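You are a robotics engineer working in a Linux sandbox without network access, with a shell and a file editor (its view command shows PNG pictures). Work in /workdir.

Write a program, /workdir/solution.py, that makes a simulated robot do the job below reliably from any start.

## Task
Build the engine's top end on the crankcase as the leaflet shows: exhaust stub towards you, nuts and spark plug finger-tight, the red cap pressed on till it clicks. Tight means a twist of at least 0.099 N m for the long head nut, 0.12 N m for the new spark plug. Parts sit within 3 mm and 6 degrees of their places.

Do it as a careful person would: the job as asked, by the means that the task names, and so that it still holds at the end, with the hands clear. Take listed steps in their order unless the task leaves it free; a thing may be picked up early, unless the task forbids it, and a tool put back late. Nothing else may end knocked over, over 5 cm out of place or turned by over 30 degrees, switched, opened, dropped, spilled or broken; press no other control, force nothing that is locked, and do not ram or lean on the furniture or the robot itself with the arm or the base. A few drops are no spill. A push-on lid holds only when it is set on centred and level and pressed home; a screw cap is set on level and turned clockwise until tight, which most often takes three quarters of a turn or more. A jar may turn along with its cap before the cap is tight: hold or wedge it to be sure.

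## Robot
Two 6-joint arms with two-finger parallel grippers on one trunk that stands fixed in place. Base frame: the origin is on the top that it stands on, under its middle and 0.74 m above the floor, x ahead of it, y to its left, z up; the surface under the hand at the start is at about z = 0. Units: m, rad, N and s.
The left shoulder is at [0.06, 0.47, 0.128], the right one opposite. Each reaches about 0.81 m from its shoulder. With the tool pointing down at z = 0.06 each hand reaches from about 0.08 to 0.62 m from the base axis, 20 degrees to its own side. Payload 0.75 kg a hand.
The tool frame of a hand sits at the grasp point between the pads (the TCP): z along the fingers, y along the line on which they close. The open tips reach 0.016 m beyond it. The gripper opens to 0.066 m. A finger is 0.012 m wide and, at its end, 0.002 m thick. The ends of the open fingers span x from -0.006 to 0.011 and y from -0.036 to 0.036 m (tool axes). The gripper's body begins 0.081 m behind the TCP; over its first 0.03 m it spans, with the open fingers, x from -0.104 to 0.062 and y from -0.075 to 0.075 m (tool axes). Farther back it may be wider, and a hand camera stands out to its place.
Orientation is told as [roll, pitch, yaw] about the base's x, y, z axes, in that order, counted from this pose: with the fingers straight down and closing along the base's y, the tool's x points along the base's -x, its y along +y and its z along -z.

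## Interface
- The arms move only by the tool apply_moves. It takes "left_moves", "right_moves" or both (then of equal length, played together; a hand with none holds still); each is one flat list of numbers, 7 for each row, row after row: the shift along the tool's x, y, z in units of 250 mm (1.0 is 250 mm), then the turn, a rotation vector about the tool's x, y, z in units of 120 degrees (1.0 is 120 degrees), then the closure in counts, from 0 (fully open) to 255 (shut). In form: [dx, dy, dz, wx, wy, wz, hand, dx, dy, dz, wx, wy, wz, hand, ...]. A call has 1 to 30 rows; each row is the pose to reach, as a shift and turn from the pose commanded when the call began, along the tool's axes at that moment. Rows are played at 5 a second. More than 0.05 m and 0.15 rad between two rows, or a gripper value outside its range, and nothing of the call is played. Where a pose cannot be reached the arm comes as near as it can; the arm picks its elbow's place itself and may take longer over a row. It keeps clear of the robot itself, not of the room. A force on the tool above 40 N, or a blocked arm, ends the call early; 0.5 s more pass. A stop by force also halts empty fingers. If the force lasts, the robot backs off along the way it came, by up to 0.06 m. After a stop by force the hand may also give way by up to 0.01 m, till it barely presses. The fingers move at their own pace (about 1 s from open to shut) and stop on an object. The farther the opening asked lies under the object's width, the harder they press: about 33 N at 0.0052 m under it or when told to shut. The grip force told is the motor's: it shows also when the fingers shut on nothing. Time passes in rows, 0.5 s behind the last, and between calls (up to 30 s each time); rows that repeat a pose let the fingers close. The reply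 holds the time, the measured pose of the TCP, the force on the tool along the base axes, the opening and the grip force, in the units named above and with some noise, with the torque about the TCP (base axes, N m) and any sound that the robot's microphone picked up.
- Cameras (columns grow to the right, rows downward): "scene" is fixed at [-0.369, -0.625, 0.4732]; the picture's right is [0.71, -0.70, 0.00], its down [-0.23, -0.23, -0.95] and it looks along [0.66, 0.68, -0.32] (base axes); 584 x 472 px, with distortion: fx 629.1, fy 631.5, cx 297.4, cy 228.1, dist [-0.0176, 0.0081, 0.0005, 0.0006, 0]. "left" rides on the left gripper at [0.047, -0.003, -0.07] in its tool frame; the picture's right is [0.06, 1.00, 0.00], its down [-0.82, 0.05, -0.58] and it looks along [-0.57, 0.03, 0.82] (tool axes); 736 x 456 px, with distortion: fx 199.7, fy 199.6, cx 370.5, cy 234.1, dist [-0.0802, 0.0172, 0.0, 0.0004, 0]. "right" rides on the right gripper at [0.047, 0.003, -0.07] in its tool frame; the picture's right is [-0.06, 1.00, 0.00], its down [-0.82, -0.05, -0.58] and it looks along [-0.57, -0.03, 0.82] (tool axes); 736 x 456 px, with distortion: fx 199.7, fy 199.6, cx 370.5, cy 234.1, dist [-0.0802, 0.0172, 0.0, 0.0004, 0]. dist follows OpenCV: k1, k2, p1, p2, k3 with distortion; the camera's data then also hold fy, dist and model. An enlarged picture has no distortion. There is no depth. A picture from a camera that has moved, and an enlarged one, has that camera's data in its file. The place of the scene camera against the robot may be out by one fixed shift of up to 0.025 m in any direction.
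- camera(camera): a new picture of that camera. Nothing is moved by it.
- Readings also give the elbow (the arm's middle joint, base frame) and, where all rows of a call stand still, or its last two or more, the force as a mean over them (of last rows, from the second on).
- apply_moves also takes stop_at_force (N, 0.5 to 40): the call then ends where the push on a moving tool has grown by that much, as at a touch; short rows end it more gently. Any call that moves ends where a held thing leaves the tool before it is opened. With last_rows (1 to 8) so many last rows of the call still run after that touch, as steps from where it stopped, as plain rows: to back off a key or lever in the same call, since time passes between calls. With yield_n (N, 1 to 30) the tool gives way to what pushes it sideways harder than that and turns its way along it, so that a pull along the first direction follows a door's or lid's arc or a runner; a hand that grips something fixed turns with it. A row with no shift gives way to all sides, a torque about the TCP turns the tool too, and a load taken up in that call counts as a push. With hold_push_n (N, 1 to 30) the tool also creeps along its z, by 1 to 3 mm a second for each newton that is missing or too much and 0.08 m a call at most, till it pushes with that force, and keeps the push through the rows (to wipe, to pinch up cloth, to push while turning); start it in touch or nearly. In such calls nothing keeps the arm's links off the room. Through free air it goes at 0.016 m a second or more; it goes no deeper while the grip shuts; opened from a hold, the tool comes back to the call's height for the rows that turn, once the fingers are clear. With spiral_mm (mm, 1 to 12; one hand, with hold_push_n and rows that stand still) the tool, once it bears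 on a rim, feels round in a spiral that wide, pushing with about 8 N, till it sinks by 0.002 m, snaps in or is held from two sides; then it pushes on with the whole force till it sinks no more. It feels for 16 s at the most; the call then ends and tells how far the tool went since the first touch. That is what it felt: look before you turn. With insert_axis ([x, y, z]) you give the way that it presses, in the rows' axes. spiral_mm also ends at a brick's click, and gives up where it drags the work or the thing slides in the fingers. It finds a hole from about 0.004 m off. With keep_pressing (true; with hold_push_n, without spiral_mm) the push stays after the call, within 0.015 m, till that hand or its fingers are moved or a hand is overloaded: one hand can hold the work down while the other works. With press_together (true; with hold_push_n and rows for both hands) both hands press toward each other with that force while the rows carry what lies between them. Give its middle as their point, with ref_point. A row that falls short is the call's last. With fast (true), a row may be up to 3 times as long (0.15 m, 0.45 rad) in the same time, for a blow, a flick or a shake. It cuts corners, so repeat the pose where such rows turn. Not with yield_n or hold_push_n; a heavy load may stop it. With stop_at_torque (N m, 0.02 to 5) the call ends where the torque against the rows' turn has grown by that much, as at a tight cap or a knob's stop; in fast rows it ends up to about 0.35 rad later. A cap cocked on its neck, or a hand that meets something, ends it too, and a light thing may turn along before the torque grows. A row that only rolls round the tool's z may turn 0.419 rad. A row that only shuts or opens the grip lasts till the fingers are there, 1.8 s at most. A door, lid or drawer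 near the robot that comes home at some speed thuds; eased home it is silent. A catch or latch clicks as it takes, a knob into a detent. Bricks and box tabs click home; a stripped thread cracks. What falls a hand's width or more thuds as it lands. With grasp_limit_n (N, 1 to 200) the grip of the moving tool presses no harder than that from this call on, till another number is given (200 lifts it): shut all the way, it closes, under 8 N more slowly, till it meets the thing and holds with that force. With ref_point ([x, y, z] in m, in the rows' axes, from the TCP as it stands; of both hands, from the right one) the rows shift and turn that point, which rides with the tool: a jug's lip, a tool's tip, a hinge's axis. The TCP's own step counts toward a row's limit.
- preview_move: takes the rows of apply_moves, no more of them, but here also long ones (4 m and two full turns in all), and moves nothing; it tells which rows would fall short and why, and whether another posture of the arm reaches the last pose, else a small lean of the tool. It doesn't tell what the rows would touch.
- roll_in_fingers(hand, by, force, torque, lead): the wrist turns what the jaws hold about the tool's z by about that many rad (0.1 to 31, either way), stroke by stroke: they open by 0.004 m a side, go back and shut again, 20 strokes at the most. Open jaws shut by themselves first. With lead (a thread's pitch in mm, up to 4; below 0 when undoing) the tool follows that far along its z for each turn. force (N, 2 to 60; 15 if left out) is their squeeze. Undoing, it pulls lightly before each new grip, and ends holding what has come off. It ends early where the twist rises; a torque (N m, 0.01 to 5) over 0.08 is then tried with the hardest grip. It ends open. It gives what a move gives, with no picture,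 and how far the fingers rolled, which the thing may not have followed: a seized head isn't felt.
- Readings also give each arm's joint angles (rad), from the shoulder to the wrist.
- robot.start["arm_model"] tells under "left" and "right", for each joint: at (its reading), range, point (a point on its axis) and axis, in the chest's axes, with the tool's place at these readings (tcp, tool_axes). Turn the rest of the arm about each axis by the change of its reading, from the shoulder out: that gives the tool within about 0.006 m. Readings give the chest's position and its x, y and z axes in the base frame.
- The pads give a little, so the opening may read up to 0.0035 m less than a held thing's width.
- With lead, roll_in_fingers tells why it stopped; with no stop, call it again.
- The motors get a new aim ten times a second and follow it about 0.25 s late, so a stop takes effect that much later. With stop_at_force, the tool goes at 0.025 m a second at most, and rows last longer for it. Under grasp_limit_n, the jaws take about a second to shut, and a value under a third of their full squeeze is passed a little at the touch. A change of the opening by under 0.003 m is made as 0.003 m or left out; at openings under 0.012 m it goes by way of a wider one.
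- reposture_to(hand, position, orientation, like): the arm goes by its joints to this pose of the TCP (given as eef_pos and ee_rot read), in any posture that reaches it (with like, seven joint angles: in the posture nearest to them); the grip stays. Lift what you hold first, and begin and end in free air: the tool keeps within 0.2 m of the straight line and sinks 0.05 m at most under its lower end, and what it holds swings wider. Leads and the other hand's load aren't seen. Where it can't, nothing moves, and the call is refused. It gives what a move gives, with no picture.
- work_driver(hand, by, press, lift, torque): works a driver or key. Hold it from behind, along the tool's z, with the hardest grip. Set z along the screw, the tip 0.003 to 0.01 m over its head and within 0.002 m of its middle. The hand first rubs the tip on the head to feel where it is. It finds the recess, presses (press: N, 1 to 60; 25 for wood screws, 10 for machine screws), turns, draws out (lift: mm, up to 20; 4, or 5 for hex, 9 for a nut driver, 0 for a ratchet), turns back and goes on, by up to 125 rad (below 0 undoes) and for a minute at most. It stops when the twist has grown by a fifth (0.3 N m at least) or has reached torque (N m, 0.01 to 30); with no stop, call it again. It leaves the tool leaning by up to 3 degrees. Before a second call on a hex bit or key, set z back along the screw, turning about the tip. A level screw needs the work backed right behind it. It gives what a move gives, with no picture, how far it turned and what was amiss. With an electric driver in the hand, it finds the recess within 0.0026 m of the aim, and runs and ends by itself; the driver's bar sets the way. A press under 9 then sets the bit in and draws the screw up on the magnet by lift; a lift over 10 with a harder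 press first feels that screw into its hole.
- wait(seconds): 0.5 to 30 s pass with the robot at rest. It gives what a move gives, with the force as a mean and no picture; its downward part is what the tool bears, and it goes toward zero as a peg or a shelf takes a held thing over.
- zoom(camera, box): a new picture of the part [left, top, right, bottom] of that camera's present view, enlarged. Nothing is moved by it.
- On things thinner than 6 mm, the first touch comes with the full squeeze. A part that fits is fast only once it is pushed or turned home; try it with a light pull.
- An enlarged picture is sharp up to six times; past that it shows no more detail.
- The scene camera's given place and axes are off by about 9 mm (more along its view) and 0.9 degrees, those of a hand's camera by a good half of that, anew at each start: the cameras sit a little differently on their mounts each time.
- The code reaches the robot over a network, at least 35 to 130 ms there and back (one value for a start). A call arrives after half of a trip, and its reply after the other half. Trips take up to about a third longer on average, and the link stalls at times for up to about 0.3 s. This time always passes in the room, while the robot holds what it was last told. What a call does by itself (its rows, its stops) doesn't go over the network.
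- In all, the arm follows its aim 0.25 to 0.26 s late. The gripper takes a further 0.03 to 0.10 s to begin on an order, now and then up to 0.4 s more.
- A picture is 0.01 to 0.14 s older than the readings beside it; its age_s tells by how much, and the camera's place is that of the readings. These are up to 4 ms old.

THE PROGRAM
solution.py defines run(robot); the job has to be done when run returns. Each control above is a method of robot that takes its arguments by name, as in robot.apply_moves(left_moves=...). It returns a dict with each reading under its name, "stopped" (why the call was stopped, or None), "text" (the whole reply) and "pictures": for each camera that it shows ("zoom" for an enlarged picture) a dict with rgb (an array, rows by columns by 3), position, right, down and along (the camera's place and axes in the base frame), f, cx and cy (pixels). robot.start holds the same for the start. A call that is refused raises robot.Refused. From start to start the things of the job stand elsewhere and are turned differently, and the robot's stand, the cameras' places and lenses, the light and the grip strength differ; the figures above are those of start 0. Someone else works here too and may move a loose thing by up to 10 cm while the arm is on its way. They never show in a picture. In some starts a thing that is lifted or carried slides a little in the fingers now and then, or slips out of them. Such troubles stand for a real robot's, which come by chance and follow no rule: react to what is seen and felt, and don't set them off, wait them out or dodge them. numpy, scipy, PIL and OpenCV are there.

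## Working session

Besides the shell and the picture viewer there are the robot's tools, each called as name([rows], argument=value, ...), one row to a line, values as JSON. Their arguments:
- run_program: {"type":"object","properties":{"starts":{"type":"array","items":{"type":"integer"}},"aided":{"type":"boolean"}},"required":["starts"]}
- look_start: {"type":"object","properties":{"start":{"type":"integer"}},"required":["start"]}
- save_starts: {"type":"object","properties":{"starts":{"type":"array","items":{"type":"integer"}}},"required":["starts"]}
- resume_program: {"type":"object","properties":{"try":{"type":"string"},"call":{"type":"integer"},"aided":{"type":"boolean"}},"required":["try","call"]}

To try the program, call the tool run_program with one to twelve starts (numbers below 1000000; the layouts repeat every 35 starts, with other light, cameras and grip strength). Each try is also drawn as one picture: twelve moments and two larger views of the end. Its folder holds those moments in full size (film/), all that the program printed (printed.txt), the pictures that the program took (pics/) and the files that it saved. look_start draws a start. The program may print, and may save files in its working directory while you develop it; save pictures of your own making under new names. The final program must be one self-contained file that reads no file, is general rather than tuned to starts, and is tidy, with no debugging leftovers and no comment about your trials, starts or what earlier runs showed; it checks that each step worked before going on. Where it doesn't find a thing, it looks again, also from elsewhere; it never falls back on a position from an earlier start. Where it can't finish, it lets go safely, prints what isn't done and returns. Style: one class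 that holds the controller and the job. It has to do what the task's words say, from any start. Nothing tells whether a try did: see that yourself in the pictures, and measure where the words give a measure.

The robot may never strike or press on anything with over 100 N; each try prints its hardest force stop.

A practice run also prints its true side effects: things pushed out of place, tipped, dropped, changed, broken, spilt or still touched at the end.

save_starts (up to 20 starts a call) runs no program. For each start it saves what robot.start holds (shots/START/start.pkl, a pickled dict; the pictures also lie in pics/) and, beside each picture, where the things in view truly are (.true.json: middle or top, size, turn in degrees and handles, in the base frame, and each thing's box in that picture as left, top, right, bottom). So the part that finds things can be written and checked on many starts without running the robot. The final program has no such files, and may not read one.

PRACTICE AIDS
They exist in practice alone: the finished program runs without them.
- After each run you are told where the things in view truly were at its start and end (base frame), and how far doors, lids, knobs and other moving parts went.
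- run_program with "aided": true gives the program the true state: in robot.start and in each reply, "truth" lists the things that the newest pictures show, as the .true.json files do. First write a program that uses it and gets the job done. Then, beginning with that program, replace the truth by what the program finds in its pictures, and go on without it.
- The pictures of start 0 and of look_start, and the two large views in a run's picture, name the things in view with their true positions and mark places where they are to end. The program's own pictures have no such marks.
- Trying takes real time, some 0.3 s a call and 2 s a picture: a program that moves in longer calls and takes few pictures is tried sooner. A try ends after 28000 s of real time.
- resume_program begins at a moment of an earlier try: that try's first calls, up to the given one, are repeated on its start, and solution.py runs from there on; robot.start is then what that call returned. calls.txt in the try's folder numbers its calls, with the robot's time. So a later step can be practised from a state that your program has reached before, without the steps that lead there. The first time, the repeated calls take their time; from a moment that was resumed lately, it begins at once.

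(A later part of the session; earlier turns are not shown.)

```bash
cd /workdir; cat src/c_arm.py src/e_sight.py src/g_move.py
```

```text
class EngineBuilder:
    """The controller of the two arms and the job that they do."""

    def __init__(self, robot):
        self.robot = robot
        self.reading = robot.start
        self.arms = {}
        for hand in SIDE:
            told = self.told_pose(hand)
            shot = robot.start["pictures"][hand]
            self.arms[hand] = Record(aim=told, closure=0, errors=np.zeros(len(ERROR_SPREAD)), held=None, grip=None,
                                     lag=np.zeros((2, 6)), lens=self.lens_of(shot),
                                     mount=inverse(told) @ self.told_camera(shot))
        self.things = [thing("mast", frame(), fixed=True)]
        self.things += [thing("arm base", frame(shoulder_of(hand) * [1, 1, 0]), fixed=True) for hand in SIDE]
        self.engine = None
        self.spares = []
        self.dice = np.random.default_rng(0)

    def note(self, *words):
        pass

    # ---- readings and the arms' own errors ----

    def told_pose(self, hand):
        axes = Rotation.from_euler("xyz", self.reading[hand + "_ee_rot"]).as_matrix() @ POINT_DOWN
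        return frame(self.reading[hand + "_eef_pos"], axes)

    @staticmethod
    def told_camera(shot):
        axes = np.array([shot["right"], shot["down"], shot["along"]], float).T
        return frame(shot["position"], Rotation.from_matrix(axes).as_matrix())

    @staticmethod
    def joint_signs(hand):
        return np.array([-SIDE[hand], 1, 1, -SIDE[hand], 1, -SIDE[hand]])

    def told_joints(self, hand):
        return np.delete(self.reading[hand + "_joint angles"], 2) * self.joint_signs(hand)

    def joint_errors(self, hand, q, errors=None):
        """What the joints truly stand off their readings: fixed offsets, and sag under the arm's weight."""
        errors = self.arms[hand].errors if errors is None else errors
        pose, elbow, wrist = linkage(hand, q)
        out = np.array([np.cos(q[0]), np.sin(q[0]), 0])
        bend = np.zeros(6)
        bend[1] = errors[12] * ((wrist - shoulder_of(hand)) @ out - 0.4) / 0.4
        bend[2] = errors[13] * ((wrist - elbow) @ out - 0.28) / 0.28
        bend[4] = errors[14] * (about_z(q[0]) @ about_y(q[1] + q[2]) @ about_z(q[3]))[:, 1] @ np.cross(UP, pose[:3, 2])
        return errors[:6] + bend

    def footing(self, hand, errors=None):
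        """How the arm's base is shifted and tilted."""
        errors = self.arms[hand].errors if errors is None else errors
        return frame(shoulder_of(hand) + errors[15:18], turn([*errors[18:20], 0])) @ frame(-shoulder_of(hand))

    def true_tool(self, hand, q, errors=None):
        return self.footing(hand, errors) @ tool_at(hand, q + self.joint_errors(hand, q, errors))

    def true_camera(self, hand, q, errors=None):
        errors = self.arms[hand].errors if errors is None else errors
        return self.true_tool(hand, q, errors) @ nudged(self.arms[hand].mount, errors[6:12])

    def tool(self, hand):
        """Where the tool truly is."""
        return self.true_tool(hand, self.told_joints(hand))

    def joints_for(self, hand, pose):
        """The joint readings at which the tool truly has this pose."""
        q = joints_at(hand, inverse(self.footing(hand)) @ pose)
        return q - self.joint_errors(hand, q - self.arms[hand].errors[:6])

    # ---- moving ----

    def play(self, hand, path, **options):
        """Plays joint readings as rows; tells why the arm was stopped, or None."""
        arm = self.arms[hand]
        poses = [tool_at(hand, q) for q in path]
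        for first in range(0, len(poses), 30):
            rows = []
            for pose in poses[first:first + 30]:
                step = inverse(arm.aim) @ pose
                rows += [*step[:3, 3] / 0.25, *turn_of(step[:3, :3]) / np.radians(120), arm.closure]
            self.reading = self.robot.apply_moves(**{hand + "_moves": [float(v) for v in rows]}, **options)
            arm.aim = pose
            if self.reading["stopped"]:
                arm.aim = tool_at(hand, self.aim_for(hand, self.told_joints(hand), 0))
                self.note("stopped", hand, self.reading["stopped"])
                return self.reading["stopped"]
            if "out of reach" in self.reading["text"]:
                self.note("OUT OF REACH", path[-1])
                self.anchor(hand, self.aim_for(hand, self.told_joints(hand), 0))
                return "out of reach"
        return None

    def anchor(self, hand, q):
        """Sends an arm to joint readings in absolute terms, so that its commanded pose is known again."""
        pose = tool_at(hand, q)
        like = np.insert(q * self.joint_signs(hand), 2, 0.0)
        angles = Rotation.from_matrix(pose[:3, :3] @ POINT_DOWN).as_euler("xyz")
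        self.reading = self.robot.reposture_to(hand=hand, position=pose[:3, 3].tolist(), orientation=angles.tolist(), like=like.tolist())
        self.arms[hand].aim = pose

    def rows_along(self, hand, corners, pace=1.0):
        """Joint readings from the present aim through the corners, spaced so that each makes one row."""
        last = joints_at(hand, self.arms[hand].aim)
        rows = []
        for corner in corners:
            count = 1
            while True:
                leg = [last + (corner - last) * k / count for k in range(count + 1)]
                poses = [tool_at(hand, q) for q in leg]
                steps = np.array([step_between(a, b) for a, b in zip(poses, poses[1:])])
                excess = max(np.linalg.norm(steps[:, :3], axis=1).max() / 0.046,
                             np.linalg.norm(steps[:, 3:], axis=1).max() / 0.14,
                             np.abs(corner - last).max() / count / 0.2) / pace
                if excess <= 1:
                    break
                count = max(count + 1, int(count * excess))
            rows += leg[1:]
            last = corner
        return rows

    # ---- pictures ----

    @staticmethod
    def lens_of(shot):
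        height, width = np.shape(shot["rgb"])[:2]
        return dict(fx=shot["f"], fy=shot.get("fy", shot["f"]), cx=shot["cx"], cy=shot["cy"], dist=shot.get("dist"),
                    size=np.array([width, height]))

    def picture(self, hand, box=None):
        if box is None:
            shot = self.robot.camera(camera=hand)["pictures"][hand]
        else:
            shot = self.robot.zoom(camera=hand, box=[int(round(v)) for v in box])["pictures"]["zoom"]
        q = self.told_joints(hand)
        return Record(rgb=np.asarray(shot["rgb"], np.uint8), hand=hand, joints=q, pose=self.true_camera(hand, q),
                      fingers=fingers_of(self.tool(hand), self.opening(hand) + 4 * MM * (self.arms[hand].held is not None)),
                      **self.lens_of(shot))

    def view(self, hand, q=None):
        """What a hand's camera would see at the joint readings q, or sees now."""
        return Record(pose=self.true_camera(hand, self.told_joints(hand) if q is None else q), **self.arms[hand].lens)

    def close_up(self, hand, points, margin):
        """An enlarged picture that shows the points and a margin round them."""
        view = self.view(hand)
        pixels = project(view, np.reshape(points, (-1, 1, 3)) + margin * np.r_[view.pose[:3, :2].T, -view.pose[:3, :2].T])
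        pixels = np.clip(pixels.reshape(-1, 2), 0, view.size)
        share = np.clip((np.ptp(pixels, axis=0) / view.size).max(), 1 / 6, 1)
        corner = np.clip((pixels.min(0) + pixels.max(0)) / 2 - share * view.size / 2, 0, (1 - share) * view.size)
        return self.picture(hand, [*corner, *(corner + share * view.size)])

    # ---- fitting a thing's edges to pictures ----

    @staticmethod
    def visible_edges(item, picture, others, reach):
        """The edge points that a picture shows of a thing, with their directions along and across."""
        eye, edges = picture.pose[:3, 3], item.shape.edges
        places, along, radius = carry(item.pose, edges[:, :3]), edges[:, 3:6] @ item.pose[:3, :3].T, edges[:, 6:]
        towards = eye - places
        towards -= along * (towards * along).sum(1, keepdims=True)
        share = np.minimum(np.abs(radius) / np.linalg.norm(towards, axis=1, keepdims=True), 1)
        places = places + np.abs(radius) * share * unit(towards) + radius * np.sqrt(1 - share ** 2) * np.cross(along, unit(towards))
        rays = unit(places - eye)
        pixels = project(picture, places)
        across = np.cross(rays, along)
        shown = ((pixels > 4).all(1) & (pixels < picture.size - 4).all(1) & (rays @ picture.pose[:3, 2] > 0.4)
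                 & (np.linalg.norm(across, axis=1) > 0.15))
        blockers = [(item, -0.3 * MM)] + [(finger, 0.5 * MM) for finger in picture.fingers]
        for blocker, growth in blockers + [(other, min(reach / 3, 1.0 * MM)) for other in others]:
            shown[shown] = ~hidden_by(blocker, eye, places[shown] - rays[shown] * max(0, 3 * growth), growth)
        return places[shown], along[shown], unit(across[shown])

    @staticmethod
    def edge_peaks(picture, places, along, across, offsets):
        """How clear an edge lies at each offset across each edge point, and its exact offset."""
        step = offsets[1] - offsets[0]
        pixel = np.median((places - picture.pose[:3, 3]) @ picture.pose[:3, 2]) / picture.fx
        span = max(step, 1.1 * pixel, 0.14 * MM)
        spots = places[:, None] + across[:, None] * offsets[:, None]
        pixels = [project(picture, spots + sign * span * across[:, None] + slide * span * along[:, None])
                  for sign in (1, -1) for slide in (-1.2, 1.2)]
        low = np.clip(np.min(pixels, (0, 1, 2)) - 8, 0, picture.size - 2).astype(int)
        high = np.clip(np.max(pixels, (0, 1, 2)) + 8, low + 2, picture.size).astype(int)
        patch = np.log(picture.rgb[low[1]:high[1], low[0]:high[0]].astype(np.float32) + 14)
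        patch = cv2.GaussianBlur(patch, (0, 0), 0.6 * span / pixel)
        a, b, c, d = (sample(patch, p - low, cv2.BORDER_REPLICATE) for p in pixels)
        change = (a + b - c - d) / 2
        contrast = np.sqrt(change.mean(-1) ** 2 + 5 * change.var(-1))
        before, after = np.roll(contrast, 1, 1), np.roll(contrast, -1, 1)
        peak = (contrast > before) & (contrast >= after)
        peak[:, [0, -1]] = False
        exact = offsets + step * np.clip(peak_offset(before, contrast, after), -0.5, 0.5)
        return peak * contrast ** 2 / (contrast ** 2 + 0.09 ** 2), exact, pixel

    def fit(self, item, pictures, play, reach, others=()):
        """Moves a thing, within its play, onto the edges in the pictures; tells what share of its own they bear out."""
        start, middle = item.pose, middle_of(item)
        amounts = np.zeros(play.shape[1])
        trials = np.random.default_rng(0).uniform(-1, 1, (1500, len(amounts)))
        trials *= np.linspace(0, 1, len(trials))[:, None] ** 0.25
        support = 0.0
        for reach in (reach, *np.geomspace(reach, 1.2 * MM, 2 + int(np.log2(reach / MM)))):
            offsets = np.linspace(-reach, reach, 33)
            found = []
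            for picture in pictures:
                places, along, across = self.visible_edges(item, picture, others, reach)
                if len(places) > 3:
                    strength, exact, pixel = self.edge_peaks(picture, places, along, across, offsets)
                    slopes = np.c_[across, np.cross(places - middle_of(item), across)] @ play
                    found.append((strength, exact, slopes, np.full((len(places), 1), max(reach / 8, 0.2 * MM, 0.5 * pixel))))
            if not found:
                return 0.0
            strength, exact, slopes, width = (np.concatenate(part) for part in zip(*found))
            change = np.zeros(len(amounts))
            if reach > 2 * MM:
                table = cv2.GaussianBlur(strength.astype(np.float32), (13, 1), 1.8)
                table = np.pad(table - table.mean(1, keepdims=True), ((0, 0), (1, 1)))[::1 + len(table) // 400]
                steps = trials * np.minimum(2.5, 0.5 * reach / (slopes.std(0) + np.abs(slopes.mean(0)) + 1e-9))
                columns = np.rint(slopes[::1 + len(slopes) // 400] @ steps.T * 16 / reach).astype(int) + 17
                merit = np.take_along_axis(table, np.clip(columns, 0, 34), 1).mean(0)
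                change = steps[np.argmax(merit - 0.0015 * ((amounts + steps) ** 2).sum(1))]
            for _ in range(5):
                miss = exact - (slopes @ change)[:, None]
                likely = strength * np.exp(-0.5 * (miss / width) ** 2)
                weight = likely / (likely.sum(1, keepdims=True) + 0.15) / (3 * width) ** 2
                normal = slopes.T @ (slopes * weight.sum(1, keepdims=True)) + np.eye(len(amounts))
                change = change + np.linalg.solve(normal, slopes.T @ (weight * miss).sum(1) - amounts - change)
            amounts += change
            item.pose = nudged(frame(middle), play @ amounts) @ frame(-middle) @ start
            support = likely.max(1).sum() / max(len(likely), 0.25 * len(item.shape.edges) * len(pictures))
        return support

    # ---- keeping clear of things ----

    def reach(self, hand, pose):
        """The joint readings for a pose, or None where the arm cannot take it."""
        q = self.joints_for(hand, pose)
        return q if (q > JOINT_LOW).all() and (q < JOINT_HIGH).all() else None

    def reach_leaning(self, hand, pose, most=0.7):
        """The joint readings for a pose, with the tool leaning towards the shoulder as far as the arm's length demands."""
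        axis = unit(np.cross(UP, shoulder_of(hand) - pose[:3, 3]))
        for angle in np.arange(0, most, 0.012):
            q = self.reach(hand, frame(pose[:3, 3], turn(axis * angle) @ pose[:3, :3]))
            if q is not None:
                return q
        return None

    def gaps(self, hand, q, opening, load=None, skip=(), floor=0.0):
        """How near the arm and its load (a thing in the tool's frame) come to a floor and to each thing close by."""
        tool = self.true_tool(hand, q)
        _, elbow, wrist = linkage(hand, q + self.arms[hand].errors[:6])
        finger = FINGER_BALLS + [0, opening / 2, 0, 0]
        balls = np.r_[finger, finger * [1, -1, 1, 1], BODY_BALLS]
        if load is not None:
            balls = np.r_[balls, np.pad(carry(load.pose, load.shape.points), ((0, 0), (0, 1)))]
        points = np.r_[carry(tool, balls[:, :3]), np.linspace(wrist, elbow, 7)]
        radii = np.r_[balls[:, 3], np.full(7, 0.045)]
        gaps = [(points[:, 2] - radii).min() - floor]
        for item in self.things:
            if not any(item is other for other in skip):
                near = np.linalg.norm(points - middle_of(item), axis=1) - radii < item.shape.radius + 0.03
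                if near.any():
                    gaps.append((distance_to(item, points[near]) - radii[near]).min())
        return np.array(gaps)

    def opening(self, hand):
        return self.reading[hand + "_opening"]

    def shaft(self, hand, pose, opening, load=None, skip=(), least=0.0):
        """Joint readings from a pose straight up into free air, or None where the hand comes nearer to something than it may."""
        path = []
        for rise in np.arange(0, 0.25, 8 * MM):
            path.append(self.reach_leaning(hand, shifted(pose, rise * UP)))
            if path[-1] is None or self.gaps(hand, path[-1], opening, skip=skip).min() < least:
                return None
            if self.gaps(hand, path[-1], opening, load, floor=TRAVEL_FLOOR).min() > TRAVEL_GAP + 2 * MM:
                return path
        return None

    def free_air_over(self, hand, pose):
        path = self.shaft(hand, pose, self.opening(hand), self.arms[hand].grip, least=-np.inf)
        if path is None:
            raise Trouble(f"the {hand} arm has no way up from a place")
        return path

    def route(self, hand, start, goal):
        """Corners of a way between two joint readings that keeps clear of everything."""
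        def gap(q):
            return self.gaps(hand, q, self.opening(hand), self.arms[hand].grip, floor=TRAVEL_FLOOR).min()

        room = min(TRAVEL_GAP, gap(start) - 2 * MM, gap(goal) - 2 * MM)

        def clear(a, b):
            count = int(np.abs(b - a) @ [0.6, 0.6, 0.45, 0.25, 0.25, 0.12] / 0.012) + 2
            shares = np.linspace(0, 1, count)[np.argsort(np.arange(count) * 0.618 % 1)]
            for share in shares:
                wanted = min(2 * TRAVEL_GAP, room + 0.2 * 0.012 * count * min(share, 1 - share))
                if gap(a + (b - a) * share) < wanted:
                    return False
            return True

        def raised(q, level):
            tucked = np.array([q[0], -0.35, 1.75, 0, 1.6, q[5]])
            return tucked if level == 3 else q - np.array([0, 0.13 * level, 0, 0, 0, 0])

        for a, b in sorted(np.ndindex(4, 4), key=sum):
            corners = [start] + [raised(start, a)] * (a > 0) + [raised(goal, b)] * (b > 0) + [goal]
            if all(clear(*leg) for leg in zip(corners, corners[1:])):
                return corners[1:]
        raise Trouble(f"no clear way for the {hand} arm")

    # ---- moving precisely with joints that stick ----

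    def aim_for(self, hand, q, heading):
        """Where joints that move by their heading's sign have to be aimed for friction to leave them at q."""
        outreach = np.linalg.norm((linkage(hand, q)[2] - shoulder_of(hand))[:2])
        band = JOINT_BAND + JOINT_BAND_BY_OUTREACH * outreach + self.arms[hand].lag
        return q + band.mean(0) + heading * (band[1] - band[0]) / 2

    def learn_lag(self, hand, goal, heading):
        miss = goal - self.told_joints(hand)
        arm = self.arms[hand]
        arm.lag = np.clip(arm.lag + miss * np.abs(heading) * (0.4 + 0.2 * np.array([-heading, heading])), -0.016, 0.016)

    def follow(self, hand, path, pace=1.0, **options):
        """Takes the joints through a path of readings; tells why they were stopped, or None."""
        last, heading = self.told_joints(hand), np.zeros(6)
        aims = []
        for q in path:
            moves = np.abs(q - last) > 1.5 * MM
            heading, last = np.where(moves, np.sign(q - last), heading), np.where(moves, q, last)
            aims.append(self.aim_for(hand, q, heading))
        return self.play(hand, self.rows_along(hand, aims, pace), **options)

    def move(self, hand, path):
        stopped = self.follow(hand, path)
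        if stopped:
            raise Trouble(f"the {hand} arm was stopped: {stopped}")

    def travel(self, hand, goal):
        """Takes an arm through free air, with the other one out of its way."""
        self.park(OTHER[hand])
        self.move(hand, self.route(hand, self.told_joints(hand), goal))

    def park(self, hand):
        if np.linalg.norm(self.tool(hand)[:3, 3] - self.park_pose(hand)[:3, 3]) > 0.05:
            self.move(hand, self.route(hand, self.told_joints(hand), self.reach(hand, self.park_pose(hand))))

    def rise(self, hand):
        self.move(hand, self.free_air_over(hand, self.tool(hand)))

    def correction(self, hand, pose, point, tolerance):
        """What is amiss with the tool's pose, in tolerances, and the joints' change that mends it with the fewest big joints."""
        q, at = self.told_joints(hand), frame(point)
        now = self.tool(hand) @ at
        miss = step_between(now, pose @ at) / tolerance
        slopes = np.array([step_between(now, self.true_tool(hand, q + d) @ at) / tolerance for d in 1e-4 * np.eye(6)]).T / 1e-4
        for joints in ([3, 4, 5], [0, 3, 4, 5], [0, 2, 3, 4, 5], [0, 1, 2, 3, 4, 5]):
            change = np.zeros(6)
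            part = slopes[:, joints]
            change[joints] = np.linalg.solve(part.T @ part + 400 * np.eye(len(joints)), part.T @ miss)
            if np.linalg.norm(slopes @ change - miss) < 0.8:
                break
        return miss, np.clip(q + change, JOINT_LOW, JOINT_HIGH) - q

    def step_joints(self, hand, change, learn=True):
        heading = np.sign(change) * (np.abs(change) > 1.0 * MM)
        goal = self.told_joints(hand) + change
        self.anchor(hand, self.aim_for(hand, goal, heading))
        if learn:
            self.learn_lag(hand, goal, heading)

    def relax(self, hand):
        """Aims the joints where they stand, so that the tool presses no more."""
        self.step_joints(hand, np.zeros(6))

    def settle(self, hand, pose, point=(0, 0, 0), sideways=0.5 * MM, upwards=1.0 * MM, tilt=0.012, tries=8):
        """Brings the tool to a pose, minding most where a point of its frame lies; tells what is amiss, in tolerances."""
        tolerance = np.array([sideways, sideways, upwards, tilt, tilt, tilt])
        for attempt in range(tries + 1):
            miss, change = self.correction(hand, pose, point, tolerance)
            if np.linalg.norm(miss) < 1.2 + 0.08 * attempt or attempt == tries:
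                self.note("  settled", attempt, (miss * tolerance * 1e3).round(1))
                return np.linalg.norm(miss)
            if np.abs(change).max() > 0.08:
                self.glide(hand, pose)
            else:
                self.step_joints(hand, change)

    def line_to(self, hand, pose):
        """Joint readings that take the tool straight to a pose."""
        now = self.tool(hand)
        step = step_between(now, pose)
        count = int(np.linalg.norm(step[:3]) / (6 * MM)) + 1
        path = [self.reach_leaning(hand, nudged(now, step * (k + 1) / count)) for k in range(count)]
        if any(q is None for q in path):
            raise Trouble(f"a place is out of the {hand} arm's reach")
        return path

    def glide(self, hand, pose):
        self.move(hand, self.line_to(hand, pose))

    def press(self, hand, pose, point, force):
        """Moves the tool to a pose and bears down there with a point of its frame; tells how far above the pose that stays."""
        path = self.line_to(hand, pose)
        heights = [carry(self.true_tool(hand, path[-1] + d), point)[2] for d in 1e-4 * np.eye(7, 6)]
        give = force * (heights[-1] - np.array(heights[:6])) / 1e-4 / JOINT_STIFFNESS
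        self.follow(hand, path + [path[-1] + give * share for share in np.linspace(0, 1, 2 + int(force / 5))[1:]] + [path[-1] + give])
        miss = carry(self.tool(hand), point) - carry(pose, point)
        self.note("  pressed", force, (miss * 1e3).round(1), self.reading[hand + "_ft_force"], self.reading.get("sounds"))
        return miss[2]

    def set_opening(self, hand, opening, **options):
        arm = self.arms[hand]
        closure = float(np.clip(255 * (1 - opening / FULL_OPENING), 0, 255))
        if closure != arm.closure:
            arm.closure = closure
            self.reading = self.robot.apply_moves(**{hand + "_moves": [0.0] * 6 + [closure]}, **options)
```

```bash
cd /workdir; cat src/h_hand.py src/i_job.py
```

```text
    # ---- choosing grasps ----

    @staticmethod
    def grasp_at(place, azimuth, tilt, depth, width, cost=0.0, ahead=3):
        """The tool's pose in a thing's frame that has the place between the pads, so many millimetres beyond the TCP."""
        pose = frame(np.array(place) * MM, about_z(azimuth) @ about_y(np.radians(tilt)) @ POINT_DOWN)
        return Record(pose=pose @ frame([-ahead * MM, 0, -depth * MM]), width=width * MM, opening=(width + 11) * MM, cost=cost)

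    def grasps_for(self, item, tilts):
        quarters = np.arange(4) * np.pi / 2
        if item.kind in ("base gasket", "head gasket", "barrel"):
            radius, height, depth, width = (30, 62, 8, 21.5) if item.kind == "barrel" else (29.5, 1, 13, 17)
            return [self.grasp_at([radius * np.cos(a), radius * np.sin(a), height], a + b, tilt, depth, width, abs(tilt) / 30)
                    for a in quarters for b in quarters[1::2] for tilt in tilts]
        if item.kind == "head":
            return [self.grasp_at([0, 0, 25], a, tilt, 10, 31, abs(tilt) / 30) for a in quarters[::2] for tilt in tilts]
        station, depth, width = RODS[item.kind]
        if is_upright(item) and item.kind in ("nut", "plug"):
            station, depth, width = PLUG_HEXAGON if item.kind == "plug" else RODS["nut"]
            return [self.grasp_at([0, 0, station], a, tilt, depth, width, abs(tilt) / 30, 0) for a in BEARINGS[::4] for tilt in tilts]
        if is_upright(item):
            return [self.grasp_at([0, 0, station], a, tilt, depth, width, abs(tilt) / 30) for a in BEARINGS for tilt in tilts]
        top = np.arctan2(item.pose[2, 1], item.pose[2, 0])
        return [self.grasp_at([0, 0, station], top + roll + np.pi * (tilt < 0), tilt, depth + less, width + 2 * (item.kind == "nut"),
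                              4 * abs(roll) + less / 3)
                for roll in (0, -0.25, 0.25) for less in (0, 2) for tilt in tilts if abs(tilt) > 30]

    def strain(self, hand, pose, opening, skip, rise=0.0):
        """How awkward a pose is for an arm that has to come down to it upright; infinite where it cannot."""
        q = self.reach(hand, pose) if pose[2, 2] < -0.5 else None
        above = None if q is None else self.reach_leaning(hand, shifted(pose, rise * UP), 0.04)
        if above is None:
            return np.inf
        gaps = self.gaps(hand, q, opening, skip=skip)
        if gaps.min() < 0.3 * MM:
            return np.inf
        ends = np.minimum(above - JOINT_LOW, JOINT_HIGH - above)
        return np.exp(-gaps / (4 * MM)).sum() * 3 + 2 * np.exp(-ends / [0.1, 0.1, 0.2, 0.3, 0.08, 0.2]).sum()

    def plan(self, item, goals, tilts, rise=0.0):
        """The best arm, grasp and goal for carrying a thing to one of the goals in one go, or None."""
        known, options, poses = {}, [], [item.pose]
        if item.kind in ("dowel", "nut") and not is_upright(item):
            poses.append(item.pose @ frame(item.shape.middle * 2, about_y(np.pi)))

        def strain(hand, pose, opening, rise):
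            key = (hand, rise, (pose.round(4) + 0.0).tobytes())
            if key not in known:
                known[key] = self.strain(hand, pose, opening, [item], rise)
            return known[key]

        for hand in SIDE:
            for pose in poses:
                for grasp in self.grasps_for(thing(item.kind, pose), tilts):
                    cost = grasp.cost + strain(hand, pose @ grasp.pose, grasp.opening, 0.0)
                    if cost < np.inf:
                        options.append(Record(cost=cost, hand=hand, grasp=grasp, start=pose, goal=None))
        best = None
        for option in sorted(options, key=lambda option: option.cost):
            if best is not None and option.cost > best.cost - 0.5:
                break
            costs = [strain(option.hand, goal @ option.grasp.pose, option.grasp.opening, rise) for goal in goals]
            option.cost, option.goal = option.cost + min(costs), goals[np.argmin(costs)]
            if option.cost < (np.inf if best is None else best.cost) and all(
                    self.shaft(option.hand, pose @ option.grasp.pose, option.grasp.opening, skip=[item]) for pose in (option.start, option.goal)):
                best = option
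        if best:
            self.note("plan", item.kind, best.hand, round(best.cost, 2), len(known),
                      self.reach(best.hand, best.start @ best.grasp.pose).round(2), self.reach(best.hand, best.goal @ best.grasp.pose).round(2))
        return best

    # ---- looking from the hand ----

    def show(self, picture, items):
        pass

    def near(self, item, picture):
        """The other things that may hide a part of this one in a picture."""
        eye, middle = picture.pose[:3, 3], middle_of(item)
        others = []
        for other in self.things + [self.in_hand(hand) for hand in SIDE if self.arms[hand].held is not None]:
            share = np.clip((middle_of(other) - eye) @ (middle - eye) / np.sum((middle - eye) ** 2), 0, 1)
            if other is not item and np.linalg.norm(eye + share * (middle - eye) - middle_of(other)) < other.shape.radius + item.shape.radius:
                others.append(other)
        return others

    def look_at(self, hand, item, play, reach):
        """Fits a thing to a close-up from where the hand is; tells whether it shows there."""
        picture = self.close_up(hand, carry(item.pose, item.shape.points), reach + 1 * MM)
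        before = item.pose
        support = self.fit(item, [picture], play, reach, self.near(item, picture))
        self.note("look", item.kind, round(support, 2), (step_between(before @ frame(item.shape.middle), item.pose @ frame(item.shape.middle)) * 1e3).round(1))
        self.show(picture, [item])
        if support < 0.2:
            item.pose = before
        return support >= 0.2

    def in_hand(self, hand):
        """The held thing, put where the hand has it."""
        arm = self.arms[hand]
        arm.held.pose = self.tool(hand) @ arm.grip.pose
        return arm.held

    def look_in_hand(self, hand):
        """Checks that the thing is still held, and sees how."""
        arm = self.arms[hand]
        item = self.in_hand(hand)
        if self.opening(hand) < arm.width - 5 * MM:
            raise Trouble(f"the {item.kind} slipped out of the fingers")
        self.look_at(hand, item, freedom([1.5, 0.7, 1], [1.5, 4, 1.5], self.tool(hand)[:3, :3]), 3 * MM)
        arm.grip.pose = inverse(self.tool(hand)) @ item.pose

    def top_end(self):
        """The studs and the parts on them as one thing, with the edges that can be relied on."""
        solids, edges = [], []
        for item in [thing("studs", self.engine.pose)] + [item for item in self.things if item.fixed and item.kind in FITTINGS]:
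            pose = inverse(self.engine.pose) @ item.pose
            if carry(pose, item.shape.points)[:, 2].max() > 0.135:
                solids += [carry(pose, solid) / MM for solid in item.shape.solids]
                if item.kind in ("studs", "head"):
                    own = item.shape.edges
                    edges.append(np.c_[carry(pose, own[:, :3]) / MM, own[:, 3:6] @ pose[:3, :3].T, own[:, 6] / MM])
        return thing("studs", self.engine.pose, shape(solids, edges))

    def sight_engine(self, hand, guess):
        """Where the engine stands as this arm sees it from where it is."""
        top = self.top_end()
        top.pose = guess
        picture = self.close_up(hand, carry(top.pose, top.shape.edges[:, :3]), 4 * MM)
        load = [self.in_hand(hand)] if self.arms[hand].held is not None else []
        support = self.fit(top, [picture], freedom([2, 2, 1], [0.2, 0.2, 0.7]), 4 * MM, load)
        self.note("studs", round(support, 2), (step_between(guess @ frame([0, 0, .17]), top.pose @ frame([0, 0, .17])) * 1e3).round(1))
        self.show(picture, [top])
        return top.pose if support > 0.2 else guess

    # ---- taking up and setting down ----

    def pick(self, item, option):
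        hand, grasp, arm = option.hand, option.grasp, self.arms[option.hand]
        item.pose = option.start
        self.set_opening(hand, grasp.opening)
        self.travel(hand, self.free_air_over(hand, item.pose @ grasp.pose)[-1])
        if not self.look_at(hand, item, self.play_of(item, 3), 7 * MM):
            raise Trouble(f"the {item.kind} is no longer where it was")
        above = carry(item.pose, item.shape.points)[:, 2].max() - carry(item.pose @ grasp.pose, [0, 0, 16 * MM])[2] + 6 * MM
        self.glide(hand, shifted(item.pose @ grasp.pose, above * UP))
        if not self.look_at(hand, item, self.play_of(item, 1.5), 4 * MM):
            raise Trouble(f"the {item.kind} is no longer where it was")
        self.settle(hand, shifted(item.pose @ grasp.pose, above * UP), sideways=1.2 * MM, upwards=2.5 * MM, tilt=0.02, tries=3)
        self.glide(hand, shifted(item.pose @ grasp.pose, 1 * MM * UP))
        self.settle(hand, item.pose @ grasp.pose, [0, 0, 10 * MM], sideways=0.7 * MM, upwards=0.7 * MM)
        self.look_at(hand, item, self.play_of(item, 1), 2 * MM)
        grip = inverse(self.tool(hand)) @ item.pose
        self.set_opening(hand, 0)
        self.note("closed", self.opening(hand), (step_between(inverse(grasp.pose), grip) * 1e3).round(1))
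        if abs(self.opening(hand) + 1.5 * MM - grasp.width) > 3.5 * MM:
            self.set_opening(hand, grasp.opening)
            raise Trouble(f"the fingers missed the {item.kind}")
        across = grip[:3, :3] @ grasp.pose[:3, 1]
        grip = frame(axes=turn(np.cross(across, [0, 1, 0]) * [1, 0, 1])) @ grip
        grip[1, 3] -= (grip @ grasp.pose)[1, 3]
        self.forget(item)
        arm.held, arm.grip, arm.width = item, thing(item.kind, grip), grasp.width
        self.rise(hand)

    def let_go(self, hand):
        arm = self.arms[hand]
        self.relax(hand)
        item = self.in_hand(hand)
        self.set_opening(hand, arm.width + 9 * MM)
        self.things.append(item)
        arm.held = arm.grip = None
        return item

    def set_down(self, hand, goal):
        arm = self.arms[hand]
        self.travel(hand, self.free_air_over(hand, goal @ inverse(arm.grip.pose))[-1])
        self.look_in_hand(hand)
        pose, foot = goal @ inverse(arm.grip.pose), arm.grip.pose[:3, 3]
        self.glide(hand, shifted(pose, 6 * MM * UP))
        self.settle(hand, shifted(pose, 4 * MM * UP), foot, sideways=3 * MM, upwards=1.5 * MM, tries=3)
        self.press(hand, shifted(pose, (self.tool(hand) - pose)[:3, 3] * [1, 1, 0]), foot, 1.5)
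        item = self.let_go(hand)
        item.pose, item.merit = frame([*item.pose[:2, 3], goal[2, 3]], goal[:3, :3]), np.inf
        self.rise(hand)

    def free_spots(self, item):
        """Places on the bench with room for a thing, the roomy ones between the arms first."""
        spots = np.array([(x, y, 0.005) for x in np.arange(0.08, 0.45, 0.02) for y in np.arange(-0.3, 0.36, 0.02)])
        room = np.min([distance_to(other, spots) for other in self.things if other is not item], 0) - item.shape.radius
        merit = np.where(room > 0.018, 3 * np.minimum(room, 0.06) - 0.5 * np.abs(spots[:, 1]), -np.inf)
        chosen = []
        while len(chosen) < 12 and merit.max() > -np.inf:
            chosen.append(spots[merit.argmax(), :2])
            merit[np.linalg.norm(spots[:, :2] - chosen[-1], axis=1) < 0.06] = -np.inf
        return chosen

    def bring_nearer(self, item, goals, tilts, rise):
        """Sets a thing down where an arm can take it on to the goals: upright, or else lying where it can be stood up."""
        spots, options = self.free_spots(item), []
        for spot in spots:
            stand = thing(item.kind, frame([*spot, 0], goals[0][:3, :3]))
            first = self.plan(item, turned_about(stand.pose, 24 if item.kind in RODS else len(goals)), SLANTS)
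            self.forget(item)
            second = first and self.plan(thing(item.kind, first.goal), goals, tilts, rise)
            self.things.append(item)
            if second:
                options.append((first.cost + second.cost, first))
            if len(options) == 3:
                break
        if not options and not is_upright(item):
            roll = np.arctan2(item.pose[2, 1], -item.pose[2, 0])
            for spot in spots[:4]:
                first = self.plan(item, [self.resting(item.kind, spot, yaw, True, roll).pose for yaw in BEARINGS], (-105, -90, -75, 75, 90, 105))
                options += [(first.cost, first)] if first else []
        if not options:
            item.merit = -1.0
            raise Trouble(f"no arm gets at the {item.kind}")
        option = min(options, key=lambda option: option[0])[1]
        self.pick(item, option)
        self.set_down(option.hand, option.goal)

    def fetch(self, kind, goals, tilts, rise):
        """Takes up a thing of a kind so that it can be brought to one of the goals; tells the hand and the goal."""
        for _ in range(4):
            item = self.locate(kind)
            option = self.plan(item, goals, tilts, rise)
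            if option:
                self.pick(item, option)
                return option.hand, option.goal
            self.bring_nearer(item, goals, tilts, rise)
        raise Trouble(f"the {kind} could not be brought within reach")

    # ---- putting the parts on ----

    def line_up(self, hand, goal, entry):
        """Brings the held part just over where it meets the engine; tells the tool's pose for each height of the part."""
        arm = self.arms[hand]
        large = arm.held.kind in LARGE

        def tool_for(height):
            return engine @ frame([*goal[:2, 3], height], goal[:3, :3]) @ inverse(arm.grip.pose)

        engine = self.engine.pose
        above = tool_for(entry + 3 * MM)
        lookout = shifted(above, 0.06 * large * unit(above[:3, :3] @ arm.grip.pose[:3, 3] * [1, 1, 0]))
        self.travel(hand, self.free_air_over(hand, lookout)[-1])
        self.look_in_hand(hand)
        engine = self.sight_engine(hand, engine)
        foot = arm.grip.pose[:3, 3]
        if large:
            self.glide(hand, tool_for(entry + 14 * MM))
        self.glide(hand, tool_for(entry + 5 * MM))
        self.settle(hand, tool_for(entry + 3 * MM), foot)
        if not large:
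            engine = self.sight_engine(hand, engine)
            self.settle(hand, tool_for(entry + 2.5 * MM), foot)
        return tool_for

    def lower(self, hand, pose):
        """Lowers the held part by a short way in one step of the joints; tells how far above the pose it stays."""
        foot = self.arms[hand].grip.pose[:3, 3]
        self.step_joints(hand, self.correction(hand, pose, foot, np.array([0.5, 0.5, 1, 12, 12, 12]) * MM)[1], False)
        miss = carry(self.tool(hand), foot) - carry(pose, foot)
        self.note("lowered", (miss * 1e3).round(1), self.reading[hand + "_ft_force"])
        return miss[2]

    def thread_on(self, hand, tool_for, entry):
        """Gets the held part over the tips of the studs, trying round about where it bears on them."""
        foot = self.arms[hand].grip.pose[:3, 3]
        for k in range(9):
            aside = np.array([np.cos(2.4 * k), np.sin(2.4 * k), 0]) * 0.9 * MM * np.sqrt(k)
            if k:
                self.glide(hand, shifted(tool_for(entry + 4 * MM), aside))
                self.look_in_hand(hand)
                self.settle(hand, shifted(tool_for(entry + 2.5 * MM), aside), foot)
            if self.lower(hand, shifted(tool_for(entry - 8 * MM), aside)) < 4.5 * MM:
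                return
        raise Trouble(f"the {self.arms[hand].held.kind} does not go onto the studs")

    def height_over_seat(self, hand, item):
        """How far a part on the engine is seen above its seat; None where it is not seen there."""
        engine = self.sight_engine(hand, self.engine.pose)
        seat = engine @ inverse(self.engine.pose) @ item.pose
        seen = thing(item.kind, shifted(seat, 2 * MM * UP))
        self.forget(item)
        found = self.look_at(hand, seen, freedom([0.3, 0.3, 4], [1, 1, 0.3]), 5 * MM)
        self.things.append(item)
        self.note("over seat", item.kind, found, round((middle_of(seen) - carry(seat, item.shape.middle))[2] * 1e3, 1))
        return (middle_of(seen) - carry(seat, item.shape.middle))[2] if found else None

    def press_dowel(self, dowel):
        """Presses a dowel home with the fingertips astride its stud."""
        options = []
        for tilt in (0, -15, 15, -28, -38):
            tip = np.array([3.5 - 4 * np.sign(tilt), 0, 16]) * MM
            for azimuth in BEARINGS:
                pose = frame(carry(dowel.pose, [0, 0, 14 * MM]), about_z(azimuth) @ about_y(np.radians(tilt)) @ POINT_DOWN) @ frame(-tip)
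                if tilt == -38 or dowel.pose[2, 3] > 0.1:
                    options += [(self.strain(hand, shifted(pose, -MM * UP), 11 * MM, [dowel], 0.012) + abs(tilt) / 30, hand, pose, tip)
                                for hand in SIDE]
        options = sorted((option for option in options if option[0] < np.inf), key=lambda option: option[0])
        for cost, hand, pose, tip in options:
            path = self.shaft(hand, shifted(pose, 10 * MM * UP), 16 * MM, skip=[dowel])
            if path:
                break
        else:
            raise Trouble("no arm gets at the dowel to press it home")
        self.note("press dowel", hand, cost, pose[2, 2])
        self.set_opening(hand, 16 * MM)
        self.travel(hand, path[-1])
        pose = self.sight_engine(hand, self.engine.pose) @ inverse(self.engine.pose) @ pose
        self.glide(hand, shifted(pose, 12 * MM * UP))
        for force in (18, 25, 32):
            self.settle(hand, shifted(pose, 10 * MM * UP), tip)
            self.set_opening(hand, 6 * MM)
            short = self.press(hand, pose, tip, force)
            self.relax(hand)
            self.set_opening(hand, 16 * MM)
            self.glide(hand, shifted(pose, 12 * MM * UP))
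            seen = thing("dowel", shifted(dowel.pose, 2 * MM * UP))
            self.forget(dowel)
            self.look_at(hand, seen, freedom([1, 1, 3], [0, 0, 0]), 5 * MM)
            self.things.append(dowel)
            self.note("dowel", short, (seen.pose - dowel.pose)[:3, 3] * 1e3)
            if (seen.pose - dowel.pose)[2, 3] < 1.8 * MM and short < 2 * MM:
                break
        self.rise(hand)

    def screw_on(self, hand, tool_for, entry, seat):
        """Sets the held nut or plug on its thread and turns it tight."""
        arm = self.arms[hand]
        kind = arm.held.kind
        lead, torque = (1.0, 0.15) if kind == "nut" else (1.25, 0.18)
        self.lower(hand, tool_for(entry - 5 * MM))
        self.look_in_hand(hand)
        for _ in range(5):
            self.reading = self.robot.roll_in_fingers(hand=hand, by=31, force=15, torque=torque, lead=lead)
            self.note("rolled", (step_between(tool_for(seat), self.tool(hand)) * 1e3).round(1), self.reading["stopped"], self.reading["text"])
            self.show(self.close_up(hand, carry(self.in_hand(hand).pose, arm.held.shape.points), 10 * MM), [arm.held])
            if self.reading["stopped"]:
                break
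        arm.closure = None

    def fit_part(self, kind, seat, clear):
        """One step of the leaflet."""
        alike, tilts, entry = FITTINGS[kind]
        seat, entry, clear = np.array(seat) * MM, entry * MM, clear * MM
        goals = turned_about(self.engine.pose @ frame(seat + clear * UP), alike)
        hand, goal = self.fetch(kind, goals, tilts, entry + 3 * MM - seat[2] - clear)
        goal = inverse(self.engine.pose) @ goal
        tool_for = self.line_up(hand, goal, entry)
        foot = self.arms[hand].grip.pose[:3, 3]
        if kind in ("nut", "plug"):
            self.screw_on(hand, tool_for, entry, seat[2])
        else:
            self.thread_on(hand, tool_for, entry)
            if clear:
                self.glide(hand, tool_for(seat[2] + clear))
                self.note("down", (step_between(tool_for(seat[2] + clear), self.tool(hand)) * 1e3).round(1))
            else:
                for force in (3, 12, 24):
                    self.press(hand, tool_for(seat[2]), foot, force)
        item = self.let_go(hand)
        item.pose, item.fixed = self.engine.pose @ frame(seat, goal[:3, :3]), True
        self.rise(hand)
        return item, hand

    def recover(self):
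        """Gets both hands empty and into free air."""
        for hand, arm in self.arms.items():
            self.relax(hand)
            if arm.held is not None and self.opening(hand) < arm.width - 5 * MM:
                arm.held = arm.grip = None
            self.rise(hand)
            if arm.held is not None:
                self.put_aside(hand)

    def put_aside(self, hand):
        arm = self.arms[hand]
        for spot in self.free_spots(arm.held):
            goals = turned_about(frame([*spot, 0]), 24)
            costs = [self.strain(hand, goal @ inverse(arm.grip.pose), arm.width + 9 * MM, ()) for goal in goals]
            if min(costs) < np.inf:
                return self.set_down(hand, goals[np.argmin(costs)])
        raise Trouble(f"there is no place to put the {arm.held.kind} down")

    def get_ready(self):
        """Calibrates the arms and finds everything."""
        survey = self.survey()
        self.calibrate(survey)
        self.find_fixtures(survey)
        for hand in SIDE:
            self.relax(hand)
        close = self.inspect_bench()
        self.adjust_errors(survey + close, *self.match_patches(survey + close, 5), 0.0016)
        self.find_fixtures(survey + close)
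        self.take_stock(close)

    def do_step(self, kind, seat, clear):
        for attempt in range(5):
            try:
                if not any(item.fixed and np.allclose(item.pose[:3, 3], carry(self.engine.pose, np.array(seat) * MM)) and item.kind == kind for item in self.things):
                    item, hand = self.fit_part(kind, seat, clear)
                item = [item for item in self.things if item.fixed][-1]
                if kind == "dowel":
                    self.press_dowel(item)
                elif attempt == 0:
                    self.height_over_seat(hand, item)
                return
            except Trouble as trouble:
                self.note("TROUBLE", trouble)
                self.recover()
        raise Trouble(f"the {kind} could not be put on")
```

```bash
cd /workdir; sed -n 150,344p src/f_chart.py; cat ed.py lg.sh sh.py; ls runs | tail -5
```

```text
        support = self.fit(self.engine, self.best_views(pictures, middle_of(self.engine), 6), freedom([3, 3, 0], [0, 0, 3]), 6 * MM)
        self.note("engine", support, self.engine.pose[:3, 3], self.engine.pose[1, 0])
        if support < 0.3:
            raise Trouble("the crankcase was not found")

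    def is_taken(self, item):
        """Whether a thing would lie in another one."""
        middle = middle_of(item)
        return any(distance_to(other, middle[None])[0] < (-3 * MM if other.kind == "board" else 3 * MM) for other in self.things)

    def stub_likeness(self, barrel, pictures):
        """How much the place of the exhaust stub has the colour of the barrel's top."""
        stub = carry(barrel.pose, np.array([(x, y, 45) for x in (-52, -58, -64) for y in (-6, 0, 6)]) * MM)
        top = carry(barrel.pose, np.c_[circle(30), np.full(75, 70)] * MM)
        likeness = [0.0]
        for picture in self.best_views(pictures, stub[4], 4):
            shown = ~hidden_by(thing("barrel", barrel.pose @ frame(axes=about_z(np.pi))), picture.pose[:3, 3], stub)
            if shown.any():
                tints = [self.tint(sample(picture.rgb, project(picture, points)[None]))[0] for points in (stub[shown], top)]
                likeness += [*np.exp(-np.sum((tints[0] - np.median(tints[1], 0)) ** 2, -1) / 0.15 ** 2)]
        return np.mean(likeness)

    def find_large(self, kind, pictures):
        feet = (15 * MM, 0) if "gasket" in kind else (0,)
        chart = self.chart(pictures, 2 * MM, LARGE[kind][0] * MM + feet[0], self.things)
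        for match, place, yaw in self.outline_matches(kind, chart, 3):
            yaws = yaw + np.arange(0, 2 * np.pi, {"board": np.pi, "barrel": np.pi / 2}.get(kind, 2 * np.pi))
            rivals = [thing(kind, frame([*place, foot], about_z(turned))) for turned in yaws for foot in feet]
            if match < 0.3 or self.is_taken(rivals[0]):
                continue
            item = self.best_fit(rivals, pictures)
            if kind == "barrel":
                self.note("stub", [(round(rival.support, 2), round(self.stub_likeness(rival, pictures), 2)) for rival in rivals])
                item = max(rivals, key=lambda rival: rival.support + 0.3 * self.stub_likeness(rival, pictures))
            red, _, blue = chart.colours[self.draw(0 * chart.seen, item, chart.grid[0, 0], chart.cell, 1.0) > 0].mean(0)
            self.note(kind, round(match, 2), round(item.support, 2), item.pose[:3, 3], red - blue)
            if item.support > 0.25 and ("gasket" not in kind or (red - blue > 0.45) == (kind == "head gasket")):
                self.things.append(item)
                if item.pose[2, 3] > 8 * MM:
                    holders = [thing("holder", item.pose @ frame(-15 * MM * UP, about_z(yaw))) for yaw in (0, np.pi / 2)]
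                    self.things.append(self.best_fit(holders, pictures, 1))
                return

    def oddness(self, chart):
        """How much each cell's colour differs from that of the bench, board or plate round it."""
        levels = self.ground(chart.grid.reshape(-1, 3)).reshape(chart.seen.shape)
        odd = np.zeros(chart.colours.shape, np.float32)
        for level in np.unique(levels):
            inner = (cv2.erode(np.uint8(levels == level), np.ones((3, 3) if level else (7, 7), np.uint8)) * chart.seen) > 0
            if inner.any():
                usual = np.median(chart.colours[inner], 0)
                plain = np.float32(inner & ((chart.colours - usual).std(-1) < 0.08))[..., None]
                local = cv2.blur((chart.colours - usual) * plain, (25, 25)) / (cv2.blur(plain, (25, 25))[..., None] + 0.02)
                odd[inner] = (chart.colours - usual - local)[inner]
        return odd

    def covered(self, chart):
        """The chart's cells that are unseen or show a thing already found."""
        known = 1 - chart.seen
        for item in self.things:
            self.draw(known, item, chart.grid[0, 0], chart.cell, 1.0, slice(item.kind in ("crankcase", "board"), None))
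        return cv2.dilate(known, np.ones((3, 3))) > 0

    def find_foreign(self, chart, odd):
        """Takes whatever else is large for an obstacle, and for a tall one where it stands as far back as the leaflet."""
        marked = np.uint8(((odd.std(-1) > 0.07) | (odd.mean(-1) > 0.5)) & (odd.mean(-1) > -0.4) & ~self.covered(chart))
        marked = cv2.morphologyEx(cv2.morphologyEx(marked, cv2.MORPH_CLOSE, np.ones((3, 3))), cv2.MORPH_OPEN, np.ones((9, 9)))
        count, labels = cv2.connectedComponents(marked)
        for label in range(1, count):
            cells = np.ascontiguousarray(chart.grid[labels == label][:, :2] / MM, np.float32)
            outline = cv2.convexHull(cells)[:, 0]
            if 1400 < len(cells) > 0.5 * cv2.contourArea(outline):
                self.things.append(thing("foreign", frame(), shape([prism(outline, 0, 200 if cells[:, 0].min() > 450 else 30)])))

    @staticmethod
    def without_streaks(field):
        """A field less all in it that is longer than a dowel."""
        streaks = []
        for angle in BEARINGS[:12]:
            reach = np.rint(12 * np.array([np.cos(angle), np.sin(angle)])).astype(int)
            streaks.append(cv2.morphologyEx(field, cv2.MORPH_OPEN, cv2.line(np.zeros((25, 25), np.uint8), 12 - reach, 12 + reach, 1)))
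        return field - np.max(streaks, 0)

    def stances(self, kind, place, yaw, lying):
        """The ways in which a small thing may rest at a place, along a line or upright."""
        if not lying:
            return [self.resting(kind, place, yaw + turned) for turned in (0, np.pi / 6)[:1 + (kind in ("nut", "plug"))]]
        return [self.resting(kind, place, yaw + turned, True, np.pi / 2) for turned in (0, np.pi)[:1 + (kind in ("plug", "cap"))]]

    def find_small(self, kind, count, pictures, chart, odd):
        """Adds the likeliest things of a kind to the known ones, and keeps the next likeliest as spares."""
        tint = chart.colours[..., ::2] - chart.colours[..., 1:2]
        if kind == "dowel":
            field = self.without_streaks(np.maximum(-odd.mean(-1), 0)) / 0.55
        elif kind in ("nut", "plug"):
            field = 1.5 - np.linalg.norm(tint - STEEL_TINT, axis=-1) / 0.14
        else:
            field = 2 * tint[..., 0] - 1.6 if kind == "cap" else odd.std(-1) / 0.12
        field = np.float32(np.where(self.covered(chart), 0.1 if kind == "dowel" else 0.3, np.clip(field, 0, 1)))
        guesses = [(0.5, [thing(kind, board.pose @ frame(np.array([*peg, 19]) * MM))])
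                   for board in self.things if board.kind == "board" and kind == "washer" for peg in PEGS]
        for lying in (False, True)[:1 + (kind != "washer")]:
            guesses += [(match, self.stances(kind, place, yaw, lying))
                        for match, place, yaw in self.patch_matches(kind, lying, chart, field, count + 4) if match > 0.2]
        found = []
        for match, rivals in guesses:
            found.append(self.best_fit(rivals, pictures))
            found[-1].merit = found[-1].support + 0.5 * match - 0.15 * (is_upright(found[-1]) and kind in ("plug", "cap"))
        for item in sorted(found, key=lambda item: -item.merit):
            if not self.is_taken(item):
                (self.things if count > 0 else self.spares).append(item)
                self.note("  found", kind, count, round(item.merit, 2), round(item.support, 2), is_upright(item), middle_of(item))
                count -= 1

    def hover_over(self, place, hands=None):
        """Brings a camera as nearly over a place as one can get; tells whose it is."""
        place = np.array(place[:2], float)
        for hand in hands or sorted(SIDE, key=lambda hand: -SIDE[hand] * place[1]):
            for back in np.arange(0, 0.16, 0.03):
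                station, options = place + back * unit([0.25, 0.2 * SIDE[hand]] - place), []
                for height in (0.31, 0.35):
                    for azimuth in np.arange(0, 2 * np.pi, np.pi / 8):
                        axes = about_z(azimuth) @ about_y(0.87) @ POINT_DOWN
                        q = self.reach(hand, frame([*station, height] - axes @ self.arms[hand].mount[:3, 3], axes))
                        if q is not None and self.gaps(hand, q, FULL_OPENING).min() > 2.5 * TRAVEL_GAP:
                            options.append((np.abs(q - self.told_joints(hand)).sum() + 50 * height, q))
                if options:
                    self.set_opening(hand, FULL_OPENING)
                    self.travel(hand, min(options, key=lambda option: option[0])[1])
                    return hand
        raise Trouble("no camera gets over a place on the bench")

    def look_down(self, hand):
        """An enlarged picture of the bench round the place under a camera."""
        view = self.view(hand)
        corner = np.clip(project(view, view.pose[:3, 3] - UP) - view.size * [0.25, 0.29], 0, view.size / 2)
        return self.picture(hand, [*corner, *(corner + view.size / 2)])

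    def inspect_bench(self, shift=(0, 0)):
        return [self.look_down(self.hover_over(np.add(shift, (x, y)), [hand]))
                for hand, rows in (("left", (0.49, 0.33, 0.17)), ("right", (-0.33, -0.16, 0.01)))
                for k, y in enumerate(rows) for x in (0.12, 0.29, 0.46)[::(-1) ** k]]

    def take_stock(self, pictures=None):
        """Finds all loose things anew."""
        pictures = pictures or self.inspect_bench(self.dice.uniform(-0.04, 0.04, 2))
        self.things, self.spares = [item for item in self.things if item.fixed], []
        wanted = {kind: count - sum(item.kind == kind for item in self.things) for kind, count in STOCK.items()}
        for kind in STOCK:
            if wanted[kind] and kind in LARGE:
                self.find_large(kind, pictures)
        chart = self.chart(pictures, 1 * MM, 9 * MM, [item for item in self.things if item.kind != "board"])
        odd = self.oddness(chart)
        self.find_foreign(chart, odd)
        for kind in STOCK:
            if wanted[kind] and kind not in LARGE:
                self.find_small(kind, wanted[kind], pictures, chart, odd)

    def forget(self, item):
        self.things = [other for other in self.things if other is not item]

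    def examine(self, item):
        """A thing as a close look from above shows it, or None where it is not there."""
        place = middle_of(item)
        hand = self.hover_over(place)
        picture = self.close_up(hand, carry(item.pose, item.shape.points), 12 * MM)
        self.forget(item)
        rivals = [item]
        if item.kind in RODS and item.kind != "washer":
            yaw = np.arctan2(item.pose[1, 2], item.pose[0, 2])
            rivals += self.stances(item.kind, place[:2], yaw, False)
            for turned in np.arange(0, np.pi, np.pi / 6) if item.kind == "dowel" else [0] * (not is_upright(item)):
                rivals += self.stances(item.kind, place[:2], yaw + turned, True)
            if item.kind in ("nut", "plug"):
                rivals += [thing(item.kind, pose) for pose in turned_about(item.pose, 18)[1:3]]
        best = self.best_fit(rivals, [picture], 2)
        self.note("examine", item.kind, [round(rival.support, 2) for rival in rivals], is_upright(best), middle_of(best))
        self.show(picture, [best])
        if best.support < 0.3:
            return None
        self.things.append(best)
        return best

    def locate(self, kind):
        """A loose thing of a kind, seen just now from close by."""
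        for attempt in range(4):
            if attempt:
                self.take_stock()
            loose = sorted((item for item in self.things if item.kind == kind and not item.fixed), key=lambda item: -item.merit)
            for item in loose + [item for item in self.spares if item.kind == kind][:3] if attempt else loose[:1]:
                found = self.examine(item)
                if found is not None:
                    return found
        raise Trouble(f"no loose {kind} was found")

def sub(p,a,b):
    p='/workdir/src/'+p;s=open(p).read();assert a in s,(p,a);open(p,'w').write(s.replace(a,b))
def between(p,a,b,new):
    p='/workdir/src/'+p;s=open(p).read();i=s.index(a);j=s.index(b,i) if b else len(s);open(p,'w').write(s[:i]+new+s[j:])
#!/bin/bash
# lg.sh RUN FROMSTEP [TOSTEP] [exclude regex]
awk -v a="$2" -v b="${3:-99}" '/==== STEP/{for(i=1;i<=NF;i++) if($i=="STEP") k=$(i+1)} k!="" && k>=a && k<=b' /workdir/runs/$1/log.txt | grep -vE "found|CHECKPOINT|${4:-settled}" | sed -E 's/ +/ /g; s/\[ /[/g; s/ \]/]/g' | cut -c1-${W:-150}
from dev import *
import sys
ids=[]
for a in sys.argv[2].split(','):
    a=a.split('-');ids+=range(int(a[0]),int(a[-1])+1)
sheet(sys.argv[1],ids,int(sys.argv[3]) if len(sys.argv)>3 else 3,float(sys.argv[4]) if len(sys.argv)>4 else .6)
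022_start1
022_start14
023_start0
023_start1
023_start14
```

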